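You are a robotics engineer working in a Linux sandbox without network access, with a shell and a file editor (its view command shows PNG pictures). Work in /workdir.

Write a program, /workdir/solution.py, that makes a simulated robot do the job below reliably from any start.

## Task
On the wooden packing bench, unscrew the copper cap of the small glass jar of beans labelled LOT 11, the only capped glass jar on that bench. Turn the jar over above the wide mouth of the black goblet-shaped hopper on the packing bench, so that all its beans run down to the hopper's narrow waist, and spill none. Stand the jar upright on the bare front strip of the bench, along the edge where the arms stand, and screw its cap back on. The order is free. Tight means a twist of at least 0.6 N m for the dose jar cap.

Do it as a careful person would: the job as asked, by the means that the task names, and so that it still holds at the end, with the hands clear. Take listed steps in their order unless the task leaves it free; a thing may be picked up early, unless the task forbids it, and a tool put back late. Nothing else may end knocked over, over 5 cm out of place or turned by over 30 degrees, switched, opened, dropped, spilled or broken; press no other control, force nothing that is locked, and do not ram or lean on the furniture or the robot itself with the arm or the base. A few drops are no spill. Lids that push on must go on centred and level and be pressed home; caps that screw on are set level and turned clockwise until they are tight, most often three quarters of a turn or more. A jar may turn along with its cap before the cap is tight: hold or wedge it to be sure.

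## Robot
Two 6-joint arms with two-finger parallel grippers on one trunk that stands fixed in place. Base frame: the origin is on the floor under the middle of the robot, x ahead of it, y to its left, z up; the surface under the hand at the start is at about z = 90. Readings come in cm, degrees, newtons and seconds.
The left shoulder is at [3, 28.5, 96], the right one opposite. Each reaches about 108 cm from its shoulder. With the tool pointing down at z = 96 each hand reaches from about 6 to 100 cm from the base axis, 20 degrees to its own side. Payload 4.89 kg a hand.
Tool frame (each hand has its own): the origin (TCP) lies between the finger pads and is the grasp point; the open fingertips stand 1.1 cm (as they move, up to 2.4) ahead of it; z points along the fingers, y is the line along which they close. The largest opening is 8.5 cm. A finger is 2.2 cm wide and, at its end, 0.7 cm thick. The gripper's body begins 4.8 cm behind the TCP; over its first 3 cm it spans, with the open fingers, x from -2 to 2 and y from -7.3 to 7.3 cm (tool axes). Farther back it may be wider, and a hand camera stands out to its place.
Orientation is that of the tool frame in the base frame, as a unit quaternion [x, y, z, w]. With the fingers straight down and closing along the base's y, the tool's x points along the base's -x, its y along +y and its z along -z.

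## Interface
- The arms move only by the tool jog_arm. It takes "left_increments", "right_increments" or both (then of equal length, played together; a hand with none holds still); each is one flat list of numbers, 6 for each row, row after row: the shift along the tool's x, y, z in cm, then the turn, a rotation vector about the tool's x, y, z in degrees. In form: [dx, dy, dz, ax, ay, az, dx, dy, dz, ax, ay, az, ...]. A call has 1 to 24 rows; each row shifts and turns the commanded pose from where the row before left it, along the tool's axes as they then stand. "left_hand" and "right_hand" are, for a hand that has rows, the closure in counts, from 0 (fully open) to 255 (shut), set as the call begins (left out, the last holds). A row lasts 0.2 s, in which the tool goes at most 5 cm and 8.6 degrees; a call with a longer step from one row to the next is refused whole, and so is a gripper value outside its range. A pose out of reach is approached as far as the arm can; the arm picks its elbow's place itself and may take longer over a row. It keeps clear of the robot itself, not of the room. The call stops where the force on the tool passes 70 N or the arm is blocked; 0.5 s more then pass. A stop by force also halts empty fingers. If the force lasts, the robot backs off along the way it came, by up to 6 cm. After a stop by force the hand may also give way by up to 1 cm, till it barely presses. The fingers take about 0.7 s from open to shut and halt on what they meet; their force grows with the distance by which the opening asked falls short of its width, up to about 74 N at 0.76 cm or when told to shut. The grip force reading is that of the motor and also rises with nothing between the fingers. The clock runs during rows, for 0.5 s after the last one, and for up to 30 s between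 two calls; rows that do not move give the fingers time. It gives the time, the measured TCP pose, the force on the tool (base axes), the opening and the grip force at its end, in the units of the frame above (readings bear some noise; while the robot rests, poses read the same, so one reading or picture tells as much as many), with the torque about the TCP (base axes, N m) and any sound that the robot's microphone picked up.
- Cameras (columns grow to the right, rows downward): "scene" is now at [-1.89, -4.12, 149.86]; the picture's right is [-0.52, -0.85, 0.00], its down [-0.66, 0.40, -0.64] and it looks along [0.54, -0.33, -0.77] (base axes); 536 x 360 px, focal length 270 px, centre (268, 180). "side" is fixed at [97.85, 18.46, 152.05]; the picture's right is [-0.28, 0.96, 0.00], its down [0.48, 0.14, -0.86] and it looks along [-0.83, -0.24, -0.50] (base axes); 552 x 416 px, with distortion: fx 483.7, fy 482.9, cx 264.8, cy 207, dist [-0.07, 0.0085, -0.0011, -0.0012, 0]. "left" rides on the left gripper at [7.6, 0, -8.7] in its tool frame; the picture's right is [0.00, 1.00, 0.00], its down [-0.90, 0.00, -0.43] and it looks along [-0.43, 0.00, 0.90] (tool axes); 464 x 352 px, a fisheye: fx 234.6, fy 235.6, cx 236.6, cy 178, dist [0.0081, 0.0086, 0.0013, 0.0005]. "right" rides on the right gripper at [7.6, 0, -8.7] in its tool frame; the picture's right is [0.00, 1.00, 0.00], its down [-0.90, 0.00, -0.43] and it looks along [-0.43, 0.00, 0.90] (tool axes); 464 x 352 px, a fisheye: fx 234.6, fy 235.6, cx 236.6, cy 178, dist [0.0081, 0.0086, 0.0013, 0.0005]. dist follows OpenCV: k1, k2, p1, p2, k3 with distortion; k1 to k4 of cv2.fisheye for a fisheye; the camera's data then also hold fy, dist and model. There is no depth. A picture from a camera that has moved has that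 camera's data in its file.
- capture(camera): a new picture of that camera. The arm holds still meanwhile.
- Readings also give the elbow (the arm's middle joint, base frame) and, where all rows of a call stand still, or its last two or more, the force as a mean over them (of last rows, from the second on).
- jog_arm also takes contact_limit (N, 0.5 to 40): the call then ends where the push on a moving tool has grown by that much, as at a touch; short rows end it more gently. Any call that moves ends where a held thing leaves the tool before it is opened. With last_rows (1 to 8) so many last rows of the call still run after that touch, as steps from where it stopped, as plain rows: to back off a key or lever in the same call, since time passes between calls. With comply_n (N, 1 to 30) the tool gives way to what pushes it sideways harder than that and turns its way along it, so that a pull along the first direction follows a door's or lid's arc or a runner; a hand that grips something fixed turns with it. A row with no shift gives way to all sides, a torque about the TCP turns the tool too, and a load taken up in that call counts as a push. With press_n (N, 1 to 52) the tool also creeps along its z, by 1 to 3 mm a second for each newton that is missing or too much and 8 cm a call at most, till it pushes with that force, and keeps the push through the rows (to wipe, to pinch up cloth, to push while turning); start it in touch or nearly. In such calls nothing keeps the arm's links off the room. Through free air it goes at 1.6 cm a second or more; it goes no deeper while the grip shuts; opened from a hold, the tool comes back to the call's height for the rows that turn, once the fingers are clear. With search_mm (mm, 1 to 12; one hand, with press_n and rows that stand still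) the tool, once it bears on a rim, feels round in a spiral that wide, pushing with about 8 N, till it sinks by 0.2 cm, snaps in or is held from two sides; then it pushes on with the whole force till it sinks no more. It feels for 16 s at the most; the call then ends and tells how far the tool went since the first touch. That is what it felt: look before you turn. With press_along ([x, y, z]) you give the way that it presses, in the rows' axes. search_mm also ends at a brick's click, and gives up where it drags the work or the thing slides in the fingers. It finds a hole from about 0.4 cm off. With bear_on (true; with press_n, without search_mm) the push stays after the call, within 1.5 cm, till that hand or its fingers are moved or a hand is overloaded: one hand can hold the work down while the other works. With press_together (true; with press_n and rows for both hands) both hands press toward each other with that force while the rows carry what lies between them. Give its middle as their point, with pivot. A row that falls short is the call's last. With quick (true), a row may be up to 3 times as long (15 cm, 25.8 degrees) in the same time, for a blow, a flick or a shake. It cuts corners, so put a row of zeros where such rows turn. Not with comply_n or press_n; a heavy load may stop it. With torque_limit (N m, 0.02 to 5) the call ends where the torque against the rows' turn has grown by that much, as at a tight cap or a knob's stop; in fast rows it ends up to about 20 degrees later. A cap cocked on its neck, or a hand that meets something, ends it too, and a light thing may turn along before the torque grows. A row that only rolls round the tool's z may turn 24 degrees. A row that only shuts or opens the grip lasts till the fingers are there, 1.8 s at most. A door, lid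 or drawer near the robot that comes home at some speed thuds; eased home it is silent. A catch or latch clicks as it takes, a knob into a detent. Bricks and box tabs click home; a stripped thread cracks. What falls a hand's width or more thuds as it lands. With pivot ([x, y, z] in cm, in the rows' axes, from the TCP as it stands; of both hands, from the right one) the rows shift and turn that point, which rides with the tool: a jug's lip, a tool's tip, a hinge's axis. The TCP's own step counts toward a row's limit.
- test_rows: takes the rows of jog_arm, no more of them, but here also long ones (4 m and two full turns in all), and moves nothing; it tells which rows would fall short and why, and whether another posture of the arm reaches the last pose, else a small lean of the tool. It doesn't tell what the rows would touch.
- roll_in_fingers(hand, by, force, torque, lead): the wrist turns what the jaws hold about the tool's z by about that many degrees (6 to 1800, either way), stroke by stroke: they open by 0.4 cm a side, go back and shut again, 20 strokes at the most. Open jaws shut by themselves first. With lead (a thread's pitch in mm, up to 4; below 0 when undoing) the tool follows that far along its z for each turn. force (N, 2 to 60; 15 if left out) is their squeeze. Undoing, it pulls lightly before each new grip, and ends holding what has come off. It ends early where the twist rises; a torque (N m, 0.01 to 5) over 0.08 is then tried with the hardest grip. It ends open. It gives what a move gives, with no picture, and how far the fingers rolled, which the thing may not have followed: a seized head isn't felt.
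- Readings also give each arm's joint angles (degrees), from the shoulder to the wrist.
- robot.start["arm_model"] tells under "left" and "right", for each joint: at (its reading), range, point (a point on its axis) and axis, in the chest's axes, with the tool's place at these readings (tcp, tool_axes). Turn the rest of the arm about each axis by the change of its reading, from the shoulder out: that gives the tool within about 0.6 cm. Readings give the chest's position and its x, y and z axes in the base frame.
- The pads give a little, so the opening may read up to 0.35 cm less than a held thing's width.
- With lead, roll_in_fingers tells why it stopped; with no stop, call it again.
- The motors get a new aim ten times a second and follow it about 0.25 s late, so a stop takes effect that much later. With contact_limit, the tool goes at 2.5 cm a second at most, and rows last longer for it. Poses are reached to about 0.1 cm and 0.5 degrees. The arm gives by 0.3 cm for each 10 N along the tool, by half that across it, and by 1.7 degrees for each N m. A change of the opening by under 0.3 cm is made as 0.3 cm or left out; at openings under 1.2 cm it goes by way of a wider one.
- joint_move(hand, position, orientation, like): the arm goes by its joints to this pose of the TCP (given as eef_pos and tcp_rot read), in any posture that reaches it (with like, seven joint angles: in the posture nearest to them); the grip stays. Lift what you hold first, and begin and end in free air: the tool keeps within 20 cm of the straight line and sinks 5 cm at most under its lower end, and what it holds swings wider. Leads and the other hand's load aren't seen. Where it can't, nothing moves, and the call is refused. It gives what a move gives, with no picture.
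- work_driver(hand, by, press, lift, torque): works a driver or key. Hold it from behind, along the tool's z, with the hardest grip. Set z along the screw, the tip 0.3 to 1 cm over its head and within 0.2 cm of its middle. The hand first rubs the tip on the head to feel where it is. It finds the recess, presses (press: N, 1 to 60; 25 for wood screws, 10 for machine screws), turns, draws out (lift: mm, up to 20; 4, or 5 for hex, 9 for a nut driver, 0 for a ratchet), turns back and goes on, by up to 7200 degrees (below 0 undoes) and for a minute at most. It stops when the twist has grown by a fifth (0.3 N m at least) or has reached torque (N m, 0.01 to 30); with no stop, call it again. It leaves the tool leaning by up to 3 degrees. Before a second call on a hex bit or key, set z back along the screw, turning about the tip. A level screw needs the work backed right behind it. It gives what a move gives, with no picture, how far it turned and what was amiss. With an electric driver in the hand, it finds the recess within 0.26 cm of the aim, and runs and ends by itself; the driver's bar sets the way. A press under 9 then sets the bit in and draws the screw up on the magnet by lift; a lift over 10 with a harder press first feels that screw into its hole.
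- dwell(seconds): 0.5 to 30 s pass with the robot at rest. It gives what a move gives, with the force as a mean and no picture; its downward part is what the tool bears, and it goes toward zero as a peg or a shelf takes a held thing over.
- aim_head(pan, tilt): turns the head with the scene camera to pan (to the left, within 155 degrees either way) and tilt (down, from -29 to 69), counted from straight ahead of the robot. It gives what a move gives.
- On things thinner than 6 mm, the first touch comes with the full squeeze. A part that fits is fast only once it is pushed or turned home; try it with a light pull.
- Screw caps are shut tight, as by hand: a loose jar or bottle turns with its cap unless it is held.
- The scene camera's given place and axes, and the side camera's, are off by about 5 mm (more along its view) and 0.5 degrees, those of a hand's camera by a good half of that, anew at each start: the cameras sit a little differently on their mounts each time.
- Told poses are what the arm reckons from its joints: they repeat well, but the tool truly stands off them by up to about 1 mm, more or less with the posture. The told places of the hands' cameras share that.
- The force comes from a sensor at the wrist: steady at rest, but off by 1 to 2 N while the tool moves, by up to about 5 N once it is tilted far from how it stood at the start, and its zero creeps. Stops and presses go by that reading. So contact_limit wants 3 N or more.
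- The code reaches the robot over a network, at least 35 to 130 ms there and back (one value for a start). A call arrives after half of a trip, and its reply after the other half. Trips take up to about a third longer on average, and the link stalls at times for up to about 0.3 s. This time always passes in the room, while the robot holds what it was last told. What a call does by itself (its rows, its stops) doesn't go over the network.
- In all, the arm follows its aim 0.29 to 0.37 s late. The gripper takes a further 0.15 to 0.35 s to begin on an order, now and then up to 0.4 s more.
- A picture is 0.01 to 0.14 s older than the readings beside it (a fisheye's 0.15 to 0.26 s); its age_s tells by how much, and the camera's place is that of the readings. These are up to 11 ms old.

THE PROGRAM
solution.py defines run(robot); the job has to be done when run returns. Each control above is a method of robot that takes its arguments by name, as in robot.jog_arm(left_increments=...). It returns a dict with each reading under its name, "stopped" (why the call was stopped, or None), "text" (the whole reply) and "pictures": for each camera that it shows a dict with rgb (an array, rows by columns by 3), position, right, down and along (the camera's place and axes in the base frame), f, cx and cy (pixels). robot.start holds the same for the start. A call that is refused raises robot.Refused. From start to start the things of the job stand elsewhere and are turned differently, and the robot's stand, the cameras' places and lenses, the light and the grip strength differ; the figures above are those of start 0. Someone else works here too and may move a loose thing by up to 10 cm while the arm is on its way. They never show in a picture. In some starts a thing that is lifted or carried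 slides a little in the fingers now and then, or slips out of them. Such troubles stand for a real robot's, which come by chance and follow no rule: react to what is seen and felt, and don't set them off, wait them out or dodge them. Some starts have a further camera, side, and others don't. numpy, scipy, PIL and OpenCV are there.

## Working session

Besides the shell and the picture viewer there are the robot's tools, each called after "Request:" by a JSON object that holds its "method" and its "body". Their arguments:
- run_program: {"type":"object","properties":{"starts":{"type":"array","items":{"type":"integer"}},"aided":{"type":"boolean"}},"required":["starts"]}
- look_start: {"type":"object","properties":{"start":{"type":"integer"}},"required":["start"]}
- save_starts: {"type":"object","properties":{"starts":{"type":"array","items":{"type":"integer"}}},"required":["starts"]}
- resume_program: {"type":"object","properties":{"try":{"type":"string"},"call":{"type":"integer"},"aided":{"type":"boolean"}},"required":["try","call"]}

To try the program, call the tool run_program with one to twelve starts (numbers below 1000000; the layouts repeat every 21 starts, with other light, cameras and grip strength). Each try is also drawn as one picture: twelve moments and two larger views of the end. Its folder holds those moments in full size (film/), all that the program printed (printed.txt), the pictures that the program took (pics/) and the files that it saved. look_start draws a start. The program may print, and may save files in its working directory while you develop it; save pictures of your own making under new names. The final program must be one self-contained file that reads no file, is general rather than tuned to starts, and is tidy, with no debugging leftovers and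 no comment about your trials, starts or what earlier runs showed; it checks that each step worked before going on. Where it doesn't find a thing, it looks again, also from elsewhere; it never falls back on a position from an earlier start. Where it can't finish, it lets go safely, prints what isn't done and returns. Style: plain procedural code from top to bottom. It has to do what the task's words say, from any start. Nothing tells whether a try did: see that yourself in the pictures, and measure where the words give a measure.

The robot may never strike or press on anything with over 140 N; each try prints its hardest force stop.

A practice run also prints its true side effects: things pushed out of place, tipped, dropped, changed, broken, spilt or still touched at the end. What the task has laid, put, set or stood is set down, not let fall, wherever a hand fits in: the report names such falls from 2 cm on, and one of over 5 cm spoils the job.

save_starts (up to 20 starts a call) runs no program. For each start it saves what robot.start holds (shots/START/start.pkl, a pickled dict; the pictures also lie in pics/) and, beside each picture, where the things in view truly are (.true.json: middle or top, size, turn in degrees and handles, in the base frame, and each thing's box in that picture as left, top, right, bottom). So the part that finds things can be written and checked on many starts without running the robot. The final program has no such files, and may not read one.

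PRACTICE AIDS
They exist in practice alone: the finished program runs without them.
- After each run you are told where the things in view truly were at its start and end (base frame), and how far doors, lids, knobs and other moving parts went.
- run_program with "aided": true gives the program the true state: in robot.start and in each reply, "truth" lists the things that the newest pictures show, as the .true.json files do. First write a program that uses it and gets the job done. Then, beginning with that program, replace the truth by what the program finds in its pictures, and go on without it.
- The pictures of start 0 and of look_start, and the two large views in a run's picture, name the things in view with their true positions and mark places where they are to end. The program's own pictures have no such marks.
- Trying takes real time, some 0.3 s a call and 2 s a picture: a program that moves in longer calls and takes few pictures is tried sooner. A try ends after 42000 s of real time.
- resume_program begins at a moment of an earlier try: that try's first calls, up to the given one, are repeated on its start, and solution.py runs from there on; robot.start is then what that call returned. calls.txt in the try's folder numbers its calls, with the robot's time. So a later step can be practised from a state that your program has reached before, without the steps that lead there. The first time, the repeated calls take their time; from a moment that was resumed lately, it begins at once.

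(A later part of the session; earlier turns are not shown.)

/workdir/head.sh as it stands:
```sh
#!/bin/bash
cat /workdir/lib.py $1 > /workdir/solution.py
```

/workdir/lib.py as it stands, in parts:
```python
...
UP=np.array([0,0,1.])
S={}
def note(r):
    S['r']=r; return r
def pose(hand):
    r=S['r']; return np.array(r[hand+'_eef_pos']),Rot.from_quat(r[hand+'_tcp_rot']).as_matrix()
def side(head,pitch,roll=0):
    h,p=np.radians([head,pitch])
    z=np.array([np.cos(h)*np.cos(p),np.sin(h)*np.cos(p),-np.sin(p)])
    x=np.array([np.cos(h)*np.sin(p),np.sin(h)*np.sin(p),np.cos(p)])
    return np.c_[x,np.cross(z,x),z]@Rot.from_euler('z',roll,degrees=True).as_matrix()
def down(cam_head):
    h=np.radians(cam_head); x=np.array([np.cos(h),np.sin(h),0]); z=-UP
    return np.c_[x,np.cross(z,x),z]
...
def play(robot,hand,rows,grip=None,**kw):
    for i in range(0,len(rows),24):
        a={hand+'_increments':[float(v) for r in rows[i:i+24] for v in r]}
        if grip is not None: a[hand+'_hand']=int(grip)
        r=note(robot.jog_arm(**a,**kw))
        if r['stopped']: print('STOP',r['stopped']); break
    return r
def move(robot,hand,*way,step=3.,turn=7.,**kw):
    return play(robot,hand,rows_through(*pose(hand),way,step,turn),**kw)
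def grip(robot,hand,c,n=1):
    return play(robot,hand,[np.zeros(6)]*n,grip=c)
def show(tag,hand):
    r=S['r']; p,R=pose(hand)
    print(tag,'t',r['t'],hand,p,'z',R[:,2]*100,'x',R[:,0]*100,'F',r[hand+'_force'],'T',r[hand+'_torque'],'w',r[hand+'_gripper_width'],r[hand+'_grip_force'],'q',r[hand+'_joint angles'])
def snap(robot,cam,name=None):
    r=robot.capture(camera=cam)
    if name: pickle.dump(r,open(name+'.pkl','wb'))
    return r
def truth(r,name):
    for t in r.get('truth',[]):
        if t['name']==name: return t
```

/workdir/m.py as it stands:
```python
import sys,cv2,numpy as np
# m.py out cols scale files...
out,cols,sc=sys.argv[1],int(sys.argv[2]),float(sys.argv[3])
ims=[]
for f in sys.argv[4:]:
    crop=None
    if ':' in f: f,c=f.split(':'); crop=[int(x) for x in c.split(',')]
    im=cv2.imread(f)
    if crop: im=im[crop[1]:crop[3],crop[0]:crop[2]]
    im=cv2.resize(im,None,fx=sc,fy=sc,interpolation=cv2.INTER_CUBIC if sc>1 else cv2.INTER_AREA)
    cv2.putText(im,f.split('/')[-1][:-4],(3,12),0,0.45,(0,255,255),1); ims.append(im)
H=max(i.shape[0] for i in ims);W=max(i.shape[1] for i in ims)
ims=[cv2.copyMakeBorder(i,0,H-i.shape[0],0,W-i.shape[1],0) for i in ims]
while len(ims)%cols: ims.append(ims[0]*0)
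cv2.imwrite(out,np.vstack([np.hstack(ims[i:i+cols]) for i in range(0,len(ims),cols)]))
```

View /workdir/v/a.png

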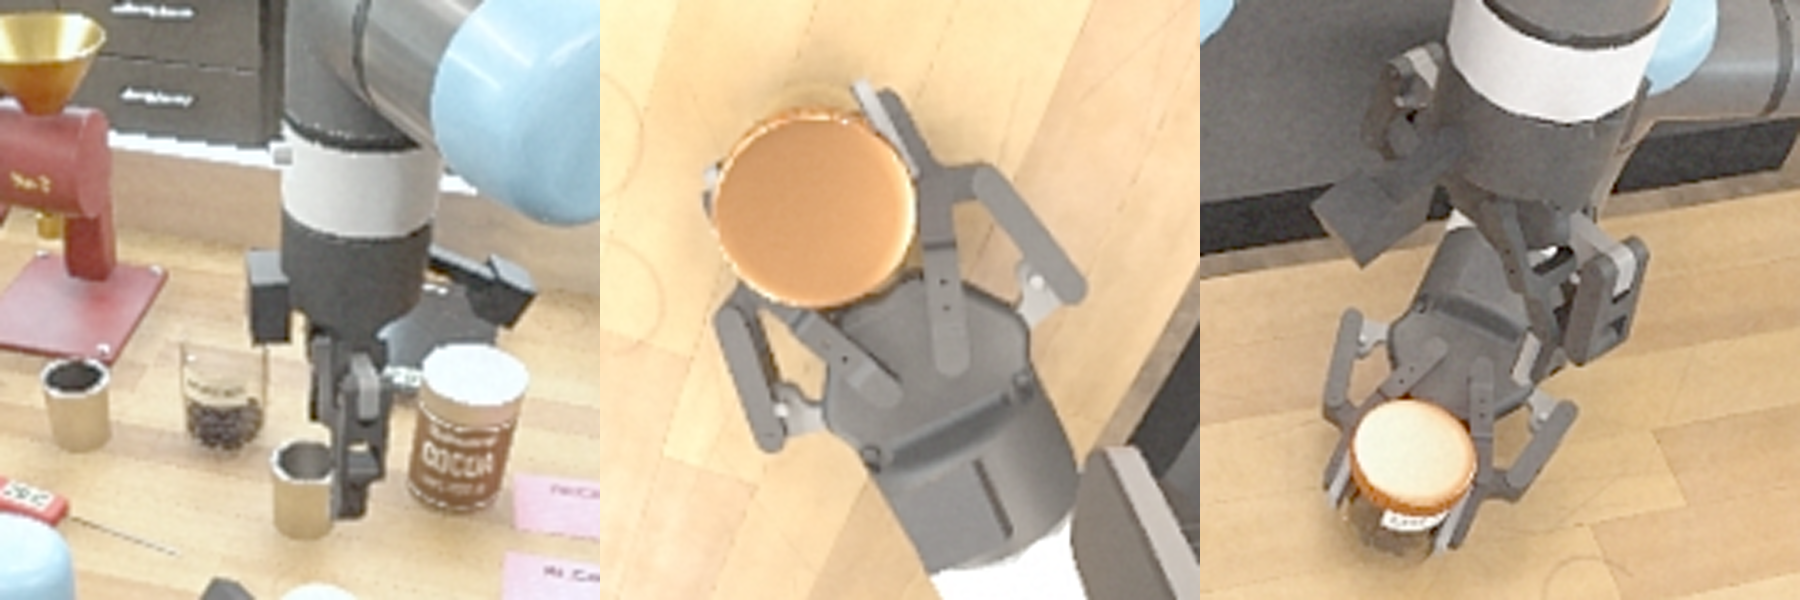

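View /workdir/runs/003_start3/film.png

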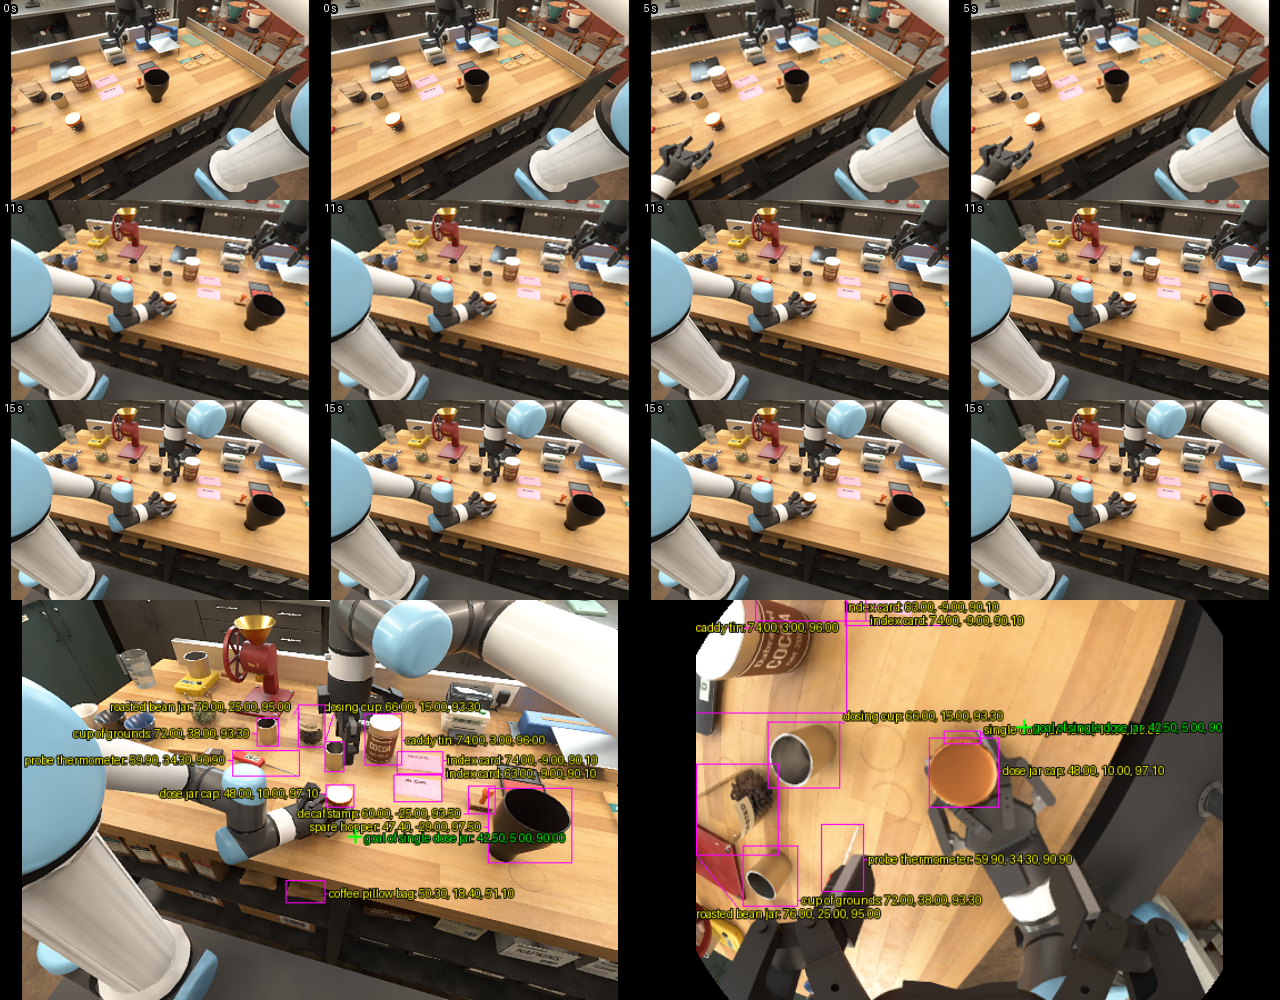

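```bash
cd /workdir; cat > e2.py <<'E'
def tr(r,tag=''):
    print('  TR',tag,[(t['name'][:12],t['centre'],t.get('yaw'),t.get('tilt')) for t in r.get('truth',[]) if 'dose jar' in t['name'] or 'hopper' in t['name'] or 'bean' in t['name']])
def run(robot):
    note(robot.start)
    jar=np.array(truth(robot.start,'single dose jar')['centre'])
    R=side(-40,12); g=np.r_[jar[:2],93.3]
    p0=g-R[:,2]*10+UP*16
    r=note(robot.joint_move(hand='left',position=list(p0),orientation=list(Rot.from_matrix(R).as_quat()),like=[10,0,0,130,35,-60,0]))
    for pit in (8,12,16):
        R1=side(-30,pit)
        move(robot,'left',([50,24,96],R1)); show('a','left')
        r=move(robot,'left',([50,24,90.5],R1),step=0.4,contact_limit=4); show('touch %d'%pit,'left')
        move(robot,'left',([50,24,97],R1))
    for c in (30,60,90,120,200,0):
        r=grip(robot,'right',c); print(c,r['right_gripper_width'],r['right_grip_force'],r['t'])
    r=move(robot,'left',(g-R[:,2]*10+UP*2,R),(g,R)); show('at',"left")
    r=grip(robot,'left',255); show('gripped','left')
    move(robot,'right',(np.r_[jar[:2],112],down(-40)))
    move(robot,'right',(np.r_[jar[:2],101.5],down(-40)),grip=25)
    r=move(robot,'right',(np.r_[jar[:2],98.5],down(-40)),step=0.5,contact_limit=5)
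    show('r','right')
    snap(robot,'left');snap(robot,'right');tr(snap(robot,'side'))
    r=grip(robot,'right',255); show('r','right'); show('l','left')
    for k in range(4):
        r=note(robot.roll_in_fingers(hand='right',by=-120,force=50,lead=-3)); print([l for l in r['text'].split('\n') if not l.startswith(('left_','right_','chest','head'))]); show('r','right'); show('l','left')
        tr(snap(robot,'left'))
        if 'off' in r['text']: break
E
./head.sh e2.py
```

```text
(no output)
```

Request:
{"method": "run_program", "body": {"starts": [3], "aided": true}}

```text
start 3: the program ran to its end; ended at 48 s after 33 calls; force stops 1, the hardest at 72 N; side effects: dose jar is still touched; picture: runs/004_start3/film.png
truly, at the start (base frame, cm): single dose jar middle [48.0, 10.0, 93.7], turned 90.0 degrees; spare hopper middle [47.4, -29.0, 97.5], turned -94.0 degrees; bench edge top [42.5, 5.0, 90.0], turned -90.0 degrees; dose jar cap middle [48.0, 10.0, 97.1], turned 90.0 degrees; decaf stamp middle [60.0, -25.0, 93.5], turned -90.0 degrees; passed stamp middle [60.0, -32.5, 93.5], turned -90.0 degrees; index card middle [63.0, -9.0, 90.1], turned -87.0 degrees
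truly, at the end (base frame, cm): single dose jar middle [47.9, 10.0, 93.9], turned 92.0 degrees; spare hopper middle [47.4, -29.0, 97.5], turned -94.0 degrees; bench edge top [42.5, 5.0, 90.0], turned -90.0 degrees; dose jar cap middle [47.9, 10.0, 97.2], turned 92.0 degrees; dosing cup middle [66.0, 15.0, 93.3], turned -90.0 degrees; index card middle [63.0, -9.0, 90.1], turned -87.0 degrees; caddy tin middle [74.0, 3.0, 96.0], turned -90.0 degrees; roasted bean jar middle [76.0, 25.0, 95.0], turned -90.0 degrees; index card middle [74.0, -9.0, 90.1], turned -84.0 degrees; probe thermometer middle [59.9, 34.3, 90.9], turned -100.0 degrees; cup of grounds middle [72.0, 38.0, 93.3], turned -90.0 degrees; decaf stamp middle [60.0, -25.0, 93.5], turned -90.0 degrees; coffee pillow bag middle [50.3, 18.4, 51.1]; passed stamp middle [60.0, -32.5, 93.5], turned -90.0 degrees
t 40.9 left [47.88  9.98 93.26] z [ 74.69 -62.57 -22.51] x [ 17.13 -14.6   97.43] F [3.0, -0.8, -2.3] T [-0.16, -0.1, -0.2] w 5.31 58.3 q [8.1, 4.5, 0.0, 135.5, 34.8, -59.1, -8.1]
  TR  [('single dose ', [47.9, 10.0, 93.8], 92.0, 1), ('spare hopper', [47.4, -29.0, 97.5], -94.0, 0), ('dose jar cap', [47.9, 10.0, 97.2], 92.0, 1), ('roasted bean', [76.0, 25.0, 95.0], -90.0, 0)]
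['t: 43.1', 'stops so far: 1, the hardest at 72 N', 'fingers rolled: 0.0', 'strokes: 0', 'stopped: the jaws are shut, and hold nothing']
r t 43.1 right [ 48.05   9.98 101.55] z [  -0.07   -0.19 -100.  ] x [ 76.62 -64.26   0.07] F [0.3, -0.3, 0.1] T [0.04, 0.02, 0.0] w 0.0 49.1 q [39.5, 24.1, 0.0, 79.2, 103.3, 90.0, -100.6]
l t 43.1 left [47.86  9.98 93.23] z [ 74.7  -62.52 -22.62] x [ 17.25 -14.64  97.41] F [2.3, -1.3, -2.0] T [-0.12, -0.09, -0.12] w 5.31 59.3 q [8.1, 4.5, 0.0, 135.4, 34.6, -59.1, -8.1]
  TR  [('single dose ', [47.9, 10.0, 93.9], 92.0, 1), ('spare hopper', [47.4, -29.0, 97.5], -94.0, 0), ('dose jar cap', [47.9, 10.0, 97.2], 92.0, 1), ('roasted bean', [76.0, 25.0, 95.0], -90.0, 0)]
['t: 45.3', 'stops so far: 1, the hardest at 72 N', 'fingers rolled: 0.0', 'strokes: 0', 'stopped: the jaws are shut, and hold nothing']
r t 45.3 right [ 48.05   9.98 101.55] z [  -0.07   -0.19 -100.  ] x [ 76.62 -64.26   0.07] F [0.6, -0.3, 0.2] T [0.02, 0.07, -0.01] w 0.0 48.7 q [39.5, 24.1, 0.0, 79.2, 103.3, 90.0, -100.6]
l t 45.3 left [47.89  9.98 93.26] z [ 74.75 -62.55 -22.36] x [ 16.99 -14.54  97.47] F [2.1, -0.6, 0.4] T [0.04, 0.18, -0.14] w 5.31 58.7 q [8.1, 4.5, 0.0, 135.5, 34.9, -59.1, -8.0]
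  TR  [('single dose ', [47.9, 10.0, 93.8], 92.0, 1), ('spare hopper', [47.4, -29.0, 97.5], -94.0, 0), ('dose jar cap', [47.9, 10.0, 97.2], 92.0, 1), ('roasted bean', [76.0, 25.0, 95.0], -90.0, 0)]
['t: 47.5', 'stops so far: 1, the hardest at 72 N', 'fingers rolled: 0.0', 'strokes: 0', 'stopped: the jaws are shut, and hold nothing']
r t 47.5 right [ 48.06   9.98 101.54] z [  -0.07   -0.19 -100.  ] x [ 76.62 -64.26   0.07] F [0.3, -0.3, 0.1] T [0.03, 0.02, -0.01] w 0.0 49.2 q [39.5, 24.1, 0.0, 79.2, 103.3, 90.0, -100.6]
l t 47.5 left [47.88  9.98 93.26] z [ 74.69 -62.57 -22.51] x [ 17.13 -14.6   97.43] F [3.2, -1.2, -2.1] T [-0.12, -0.06, -0.18] w 5.31 58.7 q [8.1, 4.5, 0.0, 135.5, 34.7, -59.1, -8.1]
  TR  [('single dose ', [47.9, 10.0, 93.9], 92.0, 1), ('spare hopper', [47.4, -29.0, 97.5], -94.0, 0), ('dose jar cap', [47.9, 10.0, 97.2], 92.0, 1), ('roasted bean', [76.0, 25.0, 95.0], -90.0, 0)]
```

```bash
cd /workdir; head -30 runs/004_start3/printed.txt | cut -c1-250; P=runs/004_start3/pics; ls $P | grep png | tr '\n' ' '; python3 m.py v/a.png 3 1 $(ls $P/*.png | sed -n 5,7p)
```

```text
a t 5.6 left [50.06 24.07 96.05] z [ 85.92 -49.24 -13.93] x [11.97 -7.13 99.02] F [2.8, -1.3, -2.1] T [-0.12, -0.15, -0.04] w 8.51 0.0 q [-19.5, -5.7, 0.0, 143.6, 35.8, -41.2, -9.3]
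STOP stopped in row 7 (left hand): the force on the tool changed by as much as was asked; the commanded pose now lies on the row's line, as far along as the tool got
touch 8 t 7.6 left [50.   24.04 94.04] z [ 85.81 -49.33 -14.24] x [12.2  -7.35 98.98] F [3.0, -1.1, -1.8] T [-0.11, -0.12, -0.09] w 8.51 0.0 q [-19.5, -2.2, 0.0, 145.1, 40.4, -41.3, -9.5]
a t 9.3 left [50.06 24.01 95.95] z [ 84.43 -49.62 -20.22] x [17.79 -9.64 97.93] F [2.3, -1.1, -1.8] T [-0.1, -0.1, -0.05] w 8.51 0.1 q [-19.2, -5.6, 0.0, 141.0, 27.8, -41.7, -12.9]
STOP stopped in row 8 (left hand): the force on the tool changed by as much as was asked; the commanded pose now lies on the row's line, as far along as the tool got
touch 12 t 11.6 left [50.04 24.02 93.41] z [ 84.78 -48.76 -20.84] x [ 18.01 -10.49  97.8 ] F [3.0, -0.7, -1.9] T [-0.09, -0.1, -0.15] w 8.51 0.0 q [-18.7, -1.7, 0.0, 142.8, 33.4, -42.9, -13.3]
a t 13.5 left [50.   24.   96.07] z [ 82.87 -48.51 -27.92] x [ 24.26 -13.83  96.02] F [2.1, -0.9, -1.7] T [-0.08, -0.08, -0.07] w 8.51 0.0 q [-18.1, -5.8, 0.0, 137.9, 18.5, -44.2, -17.3]
STOP stopped in row 11 (left hand): the force on the tool changed by as much as was asked; the commanded pose now lies on the row's line, as far along as the tool got
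touch 16 t 16.1 left [50.01 23.97 92.68] z [ 82.92 -48.16 -28.37] x [ 24.59 -14.15  95.89] F [3.0, -0.8, -1.9] T [-0.1, -0.08, -0.13] w 8.51 0.1 q [-17.9, -0.8, 0.0, 140.2, 25.5, -44.4, -17.5]
30 7.52 0.0 18.4
60 6.53 0.0 19.7
90 5.51 0.0 20.9
120 4.52 0.0 22.2
200 1.85 0.0 23.7
0 8.51 0.0 25.3
at t 27.8 left [48.05  9.97 93.35] z [ 75.04 -62.57 -21.31] x [ 16.23 -13.81  97.7 ] F [-3.6, 3.2, 10.2] T [0.72, 0.99, -0.09] w 8.51 0.1 q [7.9, 4.6, 0.0, 135.6, 35.8, -58.9, -7.7]
gripped t 29.8 left [48.02  9.97 93.38] z [ 74.87 -62.77 -21.3 ] x [ 16.21 -13.82  97.71] F [1.0, -0.5, 0.7] T [-0.16, -0.15, -0.11] w 5.31 59.7 q [7.9, 4.6, 0.0, 135.7, 35.9, -58.8, -7.7]
STOP stopped in row 1 (left hand): the force on the tool passed its limit at 72 N (the readings are from after the stop); the commanded pose is now the measured one
r t 36.7 right [ 48.06   9.99 101.53] z [  -0.26   -0.12 -100.  ] x [ 76.62 -64.26  -0.12] F [-0.2, 0.1, 0.4] T [0.01, -0.01, -0.01] w 7.72 0.0 q [39.5, 24.2, 0.0, 79.1, 103.2, 90.0, -100.6]
  TR  [('single dose ', [47.8, 10.0, 93.8], 92.0, 0), ('spare hopper', [47.4, -29.0, 97.5], -94.0, 0), ('dose jar cap', [47.8, 10.0, 97.1], 92.0, 0), ('roasted bean', [76.0, 25.0, 95.0], -90.0, 0)]
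r t 38.7 right [ 48.06   9.98 101.54] z [  -0.26   -0.12 -100.  ] x [ 76.62 -64.26  -0.12] F [0.6, -0.3, 0.2] T [0.03, 0.05, 0.0] w 0.0 48.9 q [39.5, 24.1, 0.0, 79.2, 103.3, 90.0, -100.6]
l t 38.7 left [47.85  9.98 93.2 ] z [ 74.7  -62.24 -23.38] x [ 17.83 -15.12  97.23] F [2.4, -0.9, -2.0] T [-0.08, -0.04, -0.15] w 5.31 58.4 q [8.2, 4.4, 0.0, 135.3, 34.0, -59.3, -8.3]
['t: 40.9', 'stops so far: 1, the hardest at 72 N', 'fingers rolled: 0.0', 'strokes: 0', 'stopped: the jaws are shut, and hold nothing']
r t 40.9 right [ 48.06   9.98 101.54] z [  -0.07   -0.19 -100.  ] x [ 76.62 -64.26   0.07] F [0.4, -0.3, 0.2] T [0.03, 0.05, 0.0] w 0.0 48.8 q [39.5, 24.1, 0.0, 79.2, 103.3, 90.0, -100.6]
l t 40.9 left [47.88  9.98 93.26] z [ 74.69 -62.57 -22.51] x [ 17.13 -14.6   97.43] F [3.0, -0.8, -2.3] T [-0.16, -0.1, -0.2] w 5.31 58.3 q [8.1, 4.5, 0.0, 135.5, 34.8, -59.1, -8.1]
  TR  [('single dose ', [47.9, 10.0, 93.8], 92.0, 1), ('spare hopper', [47.4, -29.0, 97.5], -94.0, 0), ('dose jar cap', [47.9, 10.0, 97.2], 92.0, 1), ('roasted bean', [76.0, 25.0, 95.0], -90.0, 0)]
['t: 43.1', 'stops so far: 1, the hardest at 72 N', 'fingers rolled: 0.0', 'strokes: 0', 'stopped: the jaws are shut, and hold nothing']
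r t 43.1 right [ 48.05   9.98 101.55] z [  -0.07   -0.19 -100.  ] x [ 76.62 -64.26   0.07] F [0.3, -0.3, 0.1] T [0.04, 0.02, 0.0] w 0.0 49.1 q [39.5, 24.1, 0.0, 79.2, 103.3, 90.0, -100.6]
l t 43.1 left [47.86  9.98 93.23] z [ 74.7  -62.52 -22.62] x [ 17.25 -14.64  97.41] F [2.3, -1.3, -2.0] T [-0.12, -0.09, -0.12] w 5.31 59.3 q [8.1, 4.5, 0.0, 135.4, 34.6, -59.1, -8.1]
  TR  [('single dose ', [47.9, 10.0, 93.9], 92.0, 1), ('spare hopper', [47.4, -29.0, 97.5], -94.0, 0), ('dose jar cap', [47.9, 10.0, 97.2], 92.0, 1), ('roasted bean', [76.0, 25.0, 95.0], -90.0, 0)]
000_left.png 000_right.png 000_scene.png 000_side.png 028_left.png 029_right.png 030_side.png 034_left.png 036_left.png 038_left.png 041_left.png 
```

View /workdir/v/a.png

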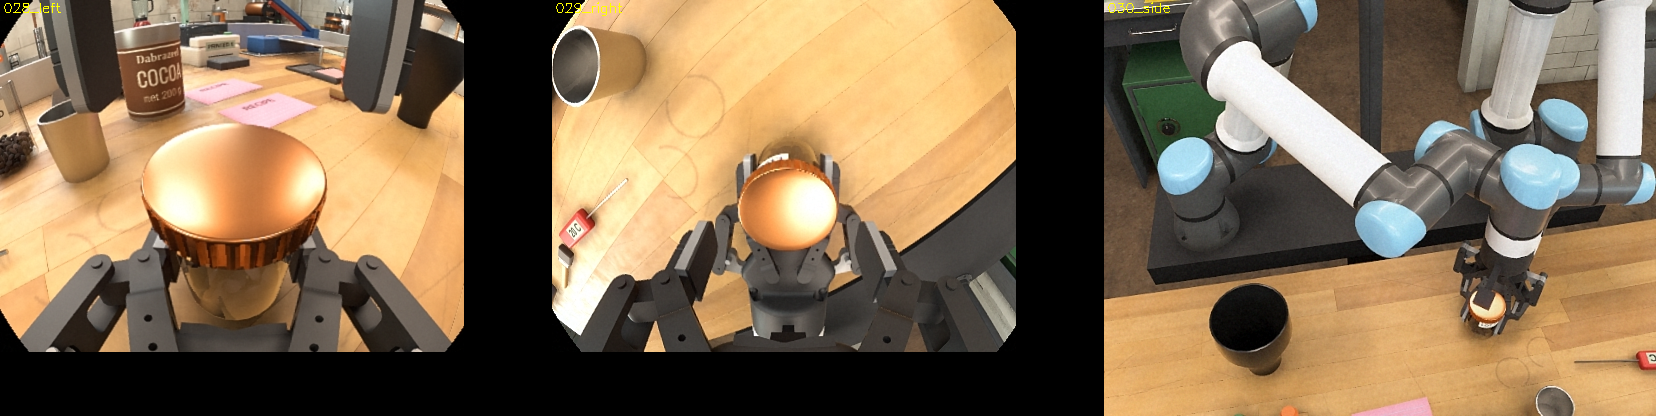

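```bash
cd /workdir; cat >> lib.py <<'E'
def tr(r,tag=''):
    print('  TR',tag,[(t['name'][:12],t['centre'],t.get('yaw'),t.get('tilt')) for t in r.get('truth',[]) if 'dose jar' in t['name'] or 'hopper' in t['name']])
def extra(r):
    print('  X',[l for l in r['text'].split('\n') if not l.startswith(('left_','right_','chest','head'))])
def show(tag,hand):
    r=S['r']; p,R=pose(hand)
    ang='head %.1f pitch %.1f roll %.1f'%(np.degrees(np.arctan2(R[1,2],R[0,2])),-np.degrees(np.arcsin(R[2,2])),np.degrees(np.arctan2(-R[2,1],R[2,0]))) if R[2,2]>-0.9 else 'cam %.1f tilt %.1f'%(np.degrees(np.arctan2(R[1,0],R[0,0])),np.degrees(np.arccos(min(1,-R[2,2]))))
    print(tag,'t',r['t'],hand[0],p,ang,'F',r[hand+'_force'],'T',r[hand+'_torque'],'w',r[hand+'_gripper_width'],r[hand+'_grip_force'])
E
cat > e3.py <<'E'
def run(robot):
    note(robot.start)
    jar=np.array(truth(robot.start,'single dose jar')['centre'])
    R=side(-40,17); g=np.r_[jar[:2],93.4]
    p0=g-R[:,2]*10+UP*16
    r=note(robot.joint_move(hand='left',position=list(p0),orientation=list(Rot.from_matrix(R).as_quat()),like=[10,0,0,130,35,-60,0]))
    r=move(robot,'left',(g-R[:,2]*10+UP*0,R),(g,R)); show('at',"left")
    r=grip(robot,'left',255); show('gripped','left')
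    move(robot,'right',(np.r_[jar[:2],112],down(-85)))
    move(robot,'right',(np.r_[jar[:2],101.5],down(-85)),grip=25)
    r=move(robot,'right',(np.r_[jar[:2],98.5],down(-85)),step=0.5,contact_limit=5)
    show('r','right'); show('l','left')
    r=grip(robot,'right',255); show('r','right'); show('l','left')
    tr(snap(robot,'left'))
    for k in range(5):
        r=note(robot.roll_in_fingers(hand='right',by=-90,force=50,lead=-3)); extra(r); show('r','right'); show('l','left')
        tr(snap(robot,'left'))
        if 'come off' in r['text'] or r['stopped']: break
E
./head.sh e3.py; cat > last.sh <<'E'
#!/bin/bash
cat $(ls -d /workdir/runs/* | tail -1)/printed.txt | cut -c1-${1:-260}
E
chmod +x last.sh
```

```text
(no output)
```

Request:
{"method": "run_program", "body": {"starts": [3], "aided": true}}

```text
start 3: the program ran to its end; ended at 31 s after 10 calls; force stops 0; side effects: dose jar is still touched; picture: runs/005_start3/film.png
truly, at the start (base frame, cm): single dose jar middle [48.0, 10.0, 93.7], turned 90.0 degrees; spare hopper middle [47.4, -29.0, 97.5], turned -94.0 degrees; bench edge top [42.5, 5.0, 90.0], turned -90.0 degrees; dose jar cap middle [48.0, 10.0, 97.1], turned 90.0 degrees; decaf stamp middle [60.0, -25.0, 93.5], turned -90.0 degrees; passed stamp middle [60.0, -32.5, 93.5], turned -90.0 degrees; index card middle [63.0, -9.0, 90.1], turned -87.0 degrees
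truly, at the end (base frame, cm): single dose jar middle [48.0, 10.0, 93.8], turned 90.0 degrees; spare hopper middle [47.4, -29.0, 97.5], turned -94.0 degrees; bench edge top [42.5, 5.0, 90.0], turned -90.0 degrees; dose jar cap middle [48.0, 10.0, 97.1], turned 105.0 degrees; dosing cup middle [66.0, 15.0, 93.3], turned -90.0 degrees; index card middle [63.0, -9.0, 90.1], turned -87.0 degrees; caddy tin middle [74.0, 3.0, 96.0], turned -90.0 degrees; roasted bean jar middle [76.0, 25.0, 95.0], turned -90.0 degrees; index card middle [74.0, -9.0, 90.1], turned -84.0 degrees; probe thermometer middle [59.9, 34.3, 90.9], turned -100.0 degrees; cup of grounds middle [72.0, 38.0, 93.3], turned -90.0 degrees; decaf stamp middle [60.0, -25.0, 93.5], turned -90.0 degrees; coffee pillow bag middle [50.3, 18.4, 51.1]; passed stamp middle [60.0, -32.5, 93.5], turned -90.0 degrees
at t 6.1 l [47.98 10.06 93.42] head -39.8 pitch 17.0 roll -0.1 F [1.8, -0.7, -1.9] T [-0.14, -0.08, -0.12] w 8.51 0.0
gripped t 8.2 l [47.97 10.08 93.44] head -39.7 pitch 17.0 roll -0.0 F [1.7, -0.8, -2.1] T [-0.14, -0.11, -0.13] w 5.35 59.5
r t 15.2 r [47.97 10.02 98.51] cam -85.2 tilt 0.5 F [0.3, -0.1, 0.2] T [0.01, 0.05, 0.01] w 7.72 0.0
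l t 15.2 l [47.97 10.08 93.44] head -39.8 pitch 17.0 roll -0.1 F [1.8, -0.6, -2.2] T [-0.14, -0.13, -0.13] w 5.35 59.7
r t 17.2 r [47.98 10.02 98.55] cam -85.2 tilt 0.5 F [0.8, -0.1, 0.2] T [-0.01, 0.12, 0.02] w 6.2 60.5
l t 17.2 l [47.96 10.09 93.44] head -39.8 pitch 17.0 roll -0.1 F [1.7, -0.7, -2.0] T [-0.14, -0.09, -0.15] w 5.35 59.8
  TR  [('single dose ', [48.0, 10.0, 93.8], 90.0, 0), ('spare hopper', [47.4, -29.0, 97.5], -94.0, 0), ('dose jar cap', [48.0, 10.0, 97.1], 90.0, 0)]
  X ['t: 31.1', 'fingers rolled: -5.0', 'strokes: 2', 'stopped: it turns too hard, or the strokes slip, at about 1.16 N m']
r t 31.1 r [48.05 10.02 98.65] cam -76.5 tilt 0.4 F [-0.2, -0.1, -0.1] T [0.0, -0.05, 0.0] w 7.66 0.1
l t 31.1 l [47.97 10.08 93.44] head -39.8 pitch 17.0 roll -0.1 F [2.1, -0.8, -2.2] T [-0.15, -0.14, -0.13] w 5.35 59.8
  TR  [('single dose ', [48.0, 10.0, 93.8], 90.0, 0), ('spare hopper', [47.4, -29.0, 97.5], -94.0, 0), ('dose jar cap', [48.0, 10.0, 97.1], 105.0, 0)]
```

```bash
cd /workdir; ./last.sh | head -12
```

```text
at t 6.1 l [47.98 10.06 93.42] head -39.8 pitch 17.0 roll -0.1 F [1.8, -0.7, -1.9] T [-0.14, -0.08, -0.12] w 8.51 0.0
gripped t 8.2 l [47.97 10.08 93.44] head -39.7 pitch 17.0 roll -0.0 F [1.7, -0.8, -2.1] T [-0.14, -0.11, -0.13] w 5.35 59.5
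r t 15.2 r [47.97 10.02 98.51] cam -85.2 tilt 0.5 F [0.3, -0.1, 0.2] T [0.01, 0.05, 0.01] w 7.72 0.0
l t 15.2 l [47.97 10.08 93.44] head -39.8 pitch 17.0 roll -0.1 F [1.8, -0.6, -2.2] T [-0.14, -0.13, -0.13] w 5.35 59.7
r t 17.2 r [47.98 10.02 98.55] cam -85.2 tilt 0.5 F [0.8, -0.1, 0.2] T [-0.01, 0.12, 0.02] w 6.2 60.5
l t 17.2 l [47.96 10.09 93.44] head -39.8 pitch 17.0 roll -0.1 F [1.7, -0.7, -2.0] T [-0.14, -0.09, -0.15] w 5.35 59.8
  TR  [('single dose ', [48.0, 10.0, 93.8], 90.0, 0), ('spare hopper', [47.4, -29.0, 97.5], -94.0, 0), ('dose jar cap', [48.0, 10.0, 97.1], 90.0, 0)]
  X ['t: 31.1', 'fingers rolled: -5.0', 'strokes: 2', 'stopped: it turns too hard, or the strokes slip, at about 1.16 N m']
r t 31.1 r [48.05 10.02 98.65] cam -76.5 tilt 0.4 F [-0.2, -0.1, -0.1] T [0.0, -0.05, 0.0] w 7.66 0.1
l t 31.1 l [47.97 10.08 93.44] head -39.8 pitch 17.0 roll -0.1 F [2.1, -0.8, -2.2] T [-0.15, -0.14, -0.13] w 5.35 59.8
  TR  [('single dose ', [48.0, 10.0, 93.8], 90.0, 0), ('spare hopper', [47.4, -29.0, 97.5], -94.0, 0), ('dose jar cap', [48.0, 10.0, 97.1], 105.0, 0)]
```

```bash
cd /workdir; cut -c1-80 runs/005_start3/calls.txt; cat > e4.py <<'E'
def roll(robot,deg,n=1,dz=0,**kw):
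    return play(robot,'right',[np.array([0,0,dz/n,0,0,deg/n])]*n,**kw)
def run(robot):
    note(robot.start)
    for s in range(5):
        for k in range(9 if s==0 else 3):
            a=10 if s==0 else 30
            r=roll(robot,-a,a//5,dz=-0.3*a/360); show('u','right')
            if s==0 and k<3: show('l','left')
        tr(snap(robot,'left'))
        p,R=pose('right')
        r=play(robot,'right',[np.array([0,0,-0.1,0,0,0])]*3,contact_limit=6); show('pull','right')
        if not r['stopped']:
            r=play(robot,'right',[np.array([0,0,-0.1,0,0,0])]*6,contact_limit=6); show('pull','right')
            tr(snap(robot,'left'))
            if not r['stopped']: break
        move(robot,'right',(p,R))
        grip(robot,'right',35); roll(robot,90,5); grip(robot,'right',255); show('regrip','right')
    p,R=pose('right')
    move(robot,'right',(p+UP*2,R)); tr(snap(robot,'left'))
    move(robot,'right',(p+UP*6,R)); tr(snap(robot,'left')); snap(robot,'right')
    move(robot,'right',(p+UP*14,R)); tr(snap(robot,'left')); snap(robot,'right')
E
./head.sh e4.py
```

```text
1 3.5 s joint_move
2 6.1 s jog_arm
3 8.2 s jog_arm
4 11.7 s jog_arm
5 13.1 s jog_arm
6 15.2 s jog_arm
7 17.2 s jog_arm
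8 17.3 s capture
9 31.1 s roll_in_fingers
10 31.2 s capture
```

Request:
{"method": "resume_program", "body": {"try": "005_start3", "call": 7, "aided": true}}

```text
start 3: the program ran to its end; ended at 76 s after 54 calls; force stops 0; side effects: dose jar is still touched; dose jar/cap is still touched; picture: runs/006_start3/film.png
truly, at the start (base frame, cm): single dose jar middle [48.0, 10.0, 93.7], turned 90.0 degrees; spare hopper middle [47.4, -29.0, 97.5], turned -94.0 degrees; bench edge top [42.5, 5.0, 90.0], turned -90.0 degrees; dose jar cap middle [48.0, 10.0, 97.1], turned 90.0 degrees; decaf stamp middle [60.0, -25.0, 93.5], turned -90.0 degrees; passed stamp middle [60.0, -32.5, 93.5], turned -90.0 degrees; index card middle [63.0, -9.0, 90.1], turned -87.0 degrees
truly, at the end (base frame, cm): single dose jar middle [48.0, 10.0, 94.1], turned 91.0 degrees; spare hopper middle [47.4, -29.0, 97.5], turned -94.0 degrees; bench edge top [42.5, 5.0, 90.0], turned -90.0 degrees; dose jar cap middle [48.0, 10.0, 112.6], turned 90.0 degrees; dosing cup middle [66.0, 15.0, 93.3], turned -90.0 degrees; index card middle [63.0, -9.0, 90.1], turned -87.0 degrees; caddy tin middle [74.0, 3.0, 96.0], turned -90.0 degrees; roasted bean jar middle [76.0, 25.0, 95.0], turned -90.0 degrees; probe thermometer middle [59.9, 34.3, 90.9], turned -100.0 degrees; index card middle [74.0, -9.0, 90.1], turned -84.0 degrees; cup of grounds middle [72.0, 38.0, 93.3], turned -90.0 degrees; decaf stamp middle [60.0, -25.0, 93.5], turned -90.0 degrees; coffee pillow bag middle [50.3, 18.4, 51.1]; passed stamp middle [60.0, -32.5, 93.5], turned -90.0 degrees
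ar cap', [48.0, 10.0, 97.6], -90.0, 0)]
regrip t 50.0 r [48.02 10.03 98.8 ] cam -85.2 tilt 0.6 F [-0.1, -0.3, 0.3] T [0.01, 0.05, -0.03] w 6.2 60.5
u t 51.8 r [48.02 10.02 98.79] cam -55.3 tilt 0.4 F [0.3, 0.3, 2.7] T [-0.09, 0.05, -0.06] w 6.2 60.7
u t 53.7 r [48.05 10.   98.85] cam -25.3 tilt 0.2 F [-0.1, 1.2, 2.6] T [-0.44, -0.18, -0.06] w 6.2 60.5
u t 55.5 r [48.06 10.   98.86] cam 4.6 tilt 0.4 F [-0.3, 1.4, 2.2] T [-0.17, -0.2, -0.05] w 6.2 60.0
  TR  [('single dose ', [48.0, 10.0, 93.9], 91.0, 1), ('spare hopper', [47.4, -29.0, 97.5], -94.0, 0), ('dose jar cap', [48.0, 10.0, 97.6], 0.0, 1)]
pull t 56.8 r [48.06 10.01 98.97] cam 4.6 tilt 0.5 F [1.3, -0.2, -1.0] T [-0.12, -0.12, 0.01] w 6.2 60.5
STOP stopped in row 3 (right hand): the force on the tool changed by as much as was asked; the commanded pose now lies on the row's line, as far along as the tool got
pull t 58.1 r [48.06 10.   99.01] cam 4.6 tilt 0.5 F [1.7, -1.8, 0.9] T [0.25, 0.4, 0.01] w 6.2 60.3
  TR  [('single dose ', [48.0, 10.0, 94.1], 91.0, 1), ('spare hopper', [47.4, -29.0, 97.5], -94.0, 0), ('dose jar cap', [48.0, 10.0, 97.8], 0.0, 1)]
regrip t 64.0 r [48.05 10.   98.88] cam -85.4 tilt 0.2 F [-0.4, 0.0, 0.6] T [-0.01, 0.04, 0.0] w 6.24 60.0
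u t 65.8 r [48.07 10.   98.9 ] cam -55.1 tilt 0.3 F [0.5, 0.2, 0.1] T [-0.04, 0.06, -0.01] w 6.24 59.5
u t 67.7 r [48.06  9.99 98.91] cam -25.1 tilt 0.3 F [0.3, 0.1, 0.1] T [-0.01, 0.04, -0.01] w 6.24 59.8
u t 69.5 r [48.06 10.   98.92] cam 4.7 tilt 0.3 F [0.5, 0.0, -0.2] T [-0.01, 0.06, 0.01] w 6.24 59.7
  TR  [('single dose ', [48.0, 10.0, 94.1], 91.0, 1), ('spare hopper', [47.4, -29.0, 97.5], -94.0, 0), ('dose jar cap', [48.1, 10.0, 97.8], 90.0, 1)]
pull t 70.9 r [48.04 10.   99.13] cam 4.7 tilt 0.3 F [0.4, -0.1, -0.9] T [0.01, 0.04, -0.01] w 6.24 59.6
pull t 72.7 r [48.05 10.   99.73] cam 4.7 tilt 0.3 F [0.2, -0.2, -0.6] T [0.03, 0.03, 0.01] w 6.24 60.0
  TR  [('single dose ', [48.0, 10.0, 94.1], 91.0, 1), ('spare hopper', [47.4, -29.0, 97.5], -94.0, 0), ('dose jar cap', [48.1, 10.0, 98.6], 90.0, 1)]
  TR  [('single dose ', [48.0, 10.0, 94.1], 91.0, 1), ('spare hopper', [47.4, -29.0, 97.5], -94.0, 0), ('dose jar cap', [48.0, 9.9, 100.7], 90.0, 1)]
  TR  [('single dose ', [48.0, 10.0, 94.1], 91.0, 1), ('spare hopper', [47.4, -29.0, 97.5], -94.0, 0), ('dose jar cap', [48.0, 9.9, 104.6], 90.0, 1)]
  TR  [('single dose ', [48.0, 10.0, 94.1], 91.0, 1), ('spare hopper', [47.4, -29.0, 97.5], -94.0, 0), ('dose jar cap', [48.0, 10.0, 112.6], 90.0, 1)]
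```

```bash
cd /workdir; ./last.sh | head -34 | sed "s/('spare hopper'[^)]*), //"; P=runs/006_start3/pics; python3 m.py v/a.png 3 1.2 $(ls $P/*.png | tail -6)
```

```text
u t 18.3 r [48.06 10.08 98.57] cam -76.9 tilt 0.3 F [-0.9, 0.5, 0.6] T [0.09, -0.03, -1.1] w 6.2 60.3
l t 18.3 l [47.98 10.11 93.43] head -37.9 pitch 17.0 roll -0.2 F [2.4, -1.9, -2.3] T [-0.19, -0.09, 0.98] w 5.35 59.4
u t 19.3 r [48.06 10.05 98.58] cam -66.0 tilt 0.5 F [0.8, -0.1, 0.0] T [0.05, 0.07, -0.55] w 6.2 59.9
l t 19.3 l [47.98 10.09 93.42] head -38.8 pitch 17.0 roll -0.0 F [1.0, -0.3, -2.0] T [-0.19, -0.2, 0.4] w 5.35 59.7
u t 20.4 r [48.04 10.05 98.59] cam -54.9 tilt 0.5 F [-0.1, -0.3, 2.4] T [0.02, 0.08, -0.03] w 6.2 60.1
l t 20.4 l [47.95 10.08 93.42] head -39.6 pitch 16.9 roll -0.0 F [1.4, 0.3, -2.7] T [-0.14, -0.15, -0.06] w 5.35 59.6
u t 21.4 r [48.04 10.04 98.6 ] cam -45.2 tilt 0.6 F [-0.1, -0.9, 2.7] T [0.05, -0.01, -0.08] w 6.2 60.1
u t 22.5 r [48.06 10.06 98.62] cam -35.1 tilt 0.5 F [0.1, -0.5, 2.8] T [0.0, 0.0, -0.06] w 6.2 60.6
u t 23.6 r [48.06 10.05 98.62] cam -25.4 tilt 0.6 F [0.8, 0.1, 2.7] T [-0.02, 0.08, -0.05] w 6.2 60.3
u t 24.6 r [48.04 10.04 98.63] cam -15.3 tilt 0.6 F [0.9, -0.4, 2.5] T [0.04, 0.17, -0.06] w 6.2 60.0
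u t 25.7 r [48.04 10.04 98.64] cam -4.9 tilt 0.5 F [0.8, -0.1, 3.1] T [0.03, 0.16, -0.06] w 6.2 60.3
u t 26.7 r [48.05 10.05 98.65] cam 4.7 tilt 0.5 F [0.6, 0.0, 3.1] T [0.07, 0.28, -0.06] w 6.2 60.1
  TR  [('single dose ', [48.0, 10.0, 93.8], 90.0, 0), ('dose jar cap', [48.0, 10.0, 97.2], -180.0, 0)]
pull t 28.1 r [48.04 10.08 98.72] cam 4.9 tilt 0.4 F [-0.3, 1.4, -4.7] T [0.1, 0.09, 0.03] w 6.2 60.1
STOP stopped in row 4 (right hand): the force on the tool changed by as much as was asked; the commanded pose now lies on the row's line, as far along as the tool got
pull t 29.4 r [48.05 10.1  98.77] cam 4.9 tilt 0.4 F [0.7, -1.6, 0.3] T [0.33, 0.43, 0.05] w 6.2 60.2
  TR  [('single dose ', [48.0, 10.0, 93.9], 91.0, 0), ('dose jar cap', [48.0, 10.0, 97.3], -180.0, 0)]
regrip t 35.5 r [48.06 10.   98.68] cam -85.5 tilt 0.5 F [0.6, 0.0, -0.1] T [-0.01, -0.01, 0.01] w 6.24 59.7
u t 37.5 r [48.03 10.02 98.71] cam -55.4 tilt 0.5 F [1.4, -0.7, 1.0] T [-0.12, 0.08, -0.03] w 6.24 60.4
u t 39.4 r [48.07 10.03 98.71] cam -25.1 tilt 0.4 F [1.1, -0.3, 2.8] T [-0.07, 0.02, -0.05] w 6.24 60.5
u t 41.2 r [48.06 10.05 98.75] cam 4.6 tilt 0.3 F [1.5, -0.2, 2.7] T [-0.07, 0.07, -0.06] w 6.24 60.1
  TR  [('single dose ', [48.0, 10.0, 93.8], 91.0, 0), ('dose jar cap', [48.0, 10.0, 97.4], -90.0, 0)]
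pull t 42.5 r [48.07 10.02 98.83] cam 4.6 tilt 0.2 F [2.2, 1.6, -2.3] T [-0.11, 0.07, -0.06] w 6.24 59.9
STOP stopped in row 5 (right hand): the force on the tool changed by as much as was asked; the commanded pose now lies on the row's line, as far along as the tool got
pull t 44.1 r [48.05 10.06 98.95] cam 4.6 tilt 0.3 F [0.4, 0.2, -1.1] T [-0.16, 0.02, -0.01] w 6.24 60.1
  TR  [('single dose ', [48.0, 10.0, 94.0], 91.0, 0), ('dose jar cap', [48.0, 10.0, 97.6], -90.0, 0)]
regrip t 50.0 r [48.02 10.03 98.8 ] cam -85.2 tilt 0.6 F [-0.1, -0.3, 0.3] T [0.01, 0.05, -0.03] w 6.2 60.5
u t 51.8 r [48.02 10.02 98.79] cam -55.3 tilt 0.4 F [0.3, 0.3, 2.7] T [-0.09, 0.05, -0.06] w 6.2 60.7
u t 53.7 r [48.05 10.   98.85] cam -25.3 tilt 0.2 F [-0.1, 1.2, 2.6] T [-0.44, -0.18, -0.06] w 6.2 60.5
u t 55.5 r [48.06 10.   98.86] cam 4.6 tilt 0.4 F [-0.3, 1.4, 2.2] T [-0.17, -0.2, -0.05] w 6.2 60.0
  TR  [('single dose ', [48.0, 10.0, 93.9], 91.0, 1), ('dose jar cap', [48.0, 10.0, 97.6], 0.0, 1)]
pull t 56.8 r [48.06 10.01 98.97] cam 4.6 tilt 0.5 F [1.3, -0.2, -1.0] T [-0.12, -0.12, 0.01] w 6.2 60.5
STOP stopped in row 3 (right hand): the force on the tool changed by as much as was asked; the commanded pose now lies on the row's line, as far along as the tool got
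pull t 58.1 r [48.06 10.   99.01] cam 4.6 tilt 0.5 F [1.7, -1.8, 0.9] T [0.25, 0.4, 0.01] w 6.2 60.3
```

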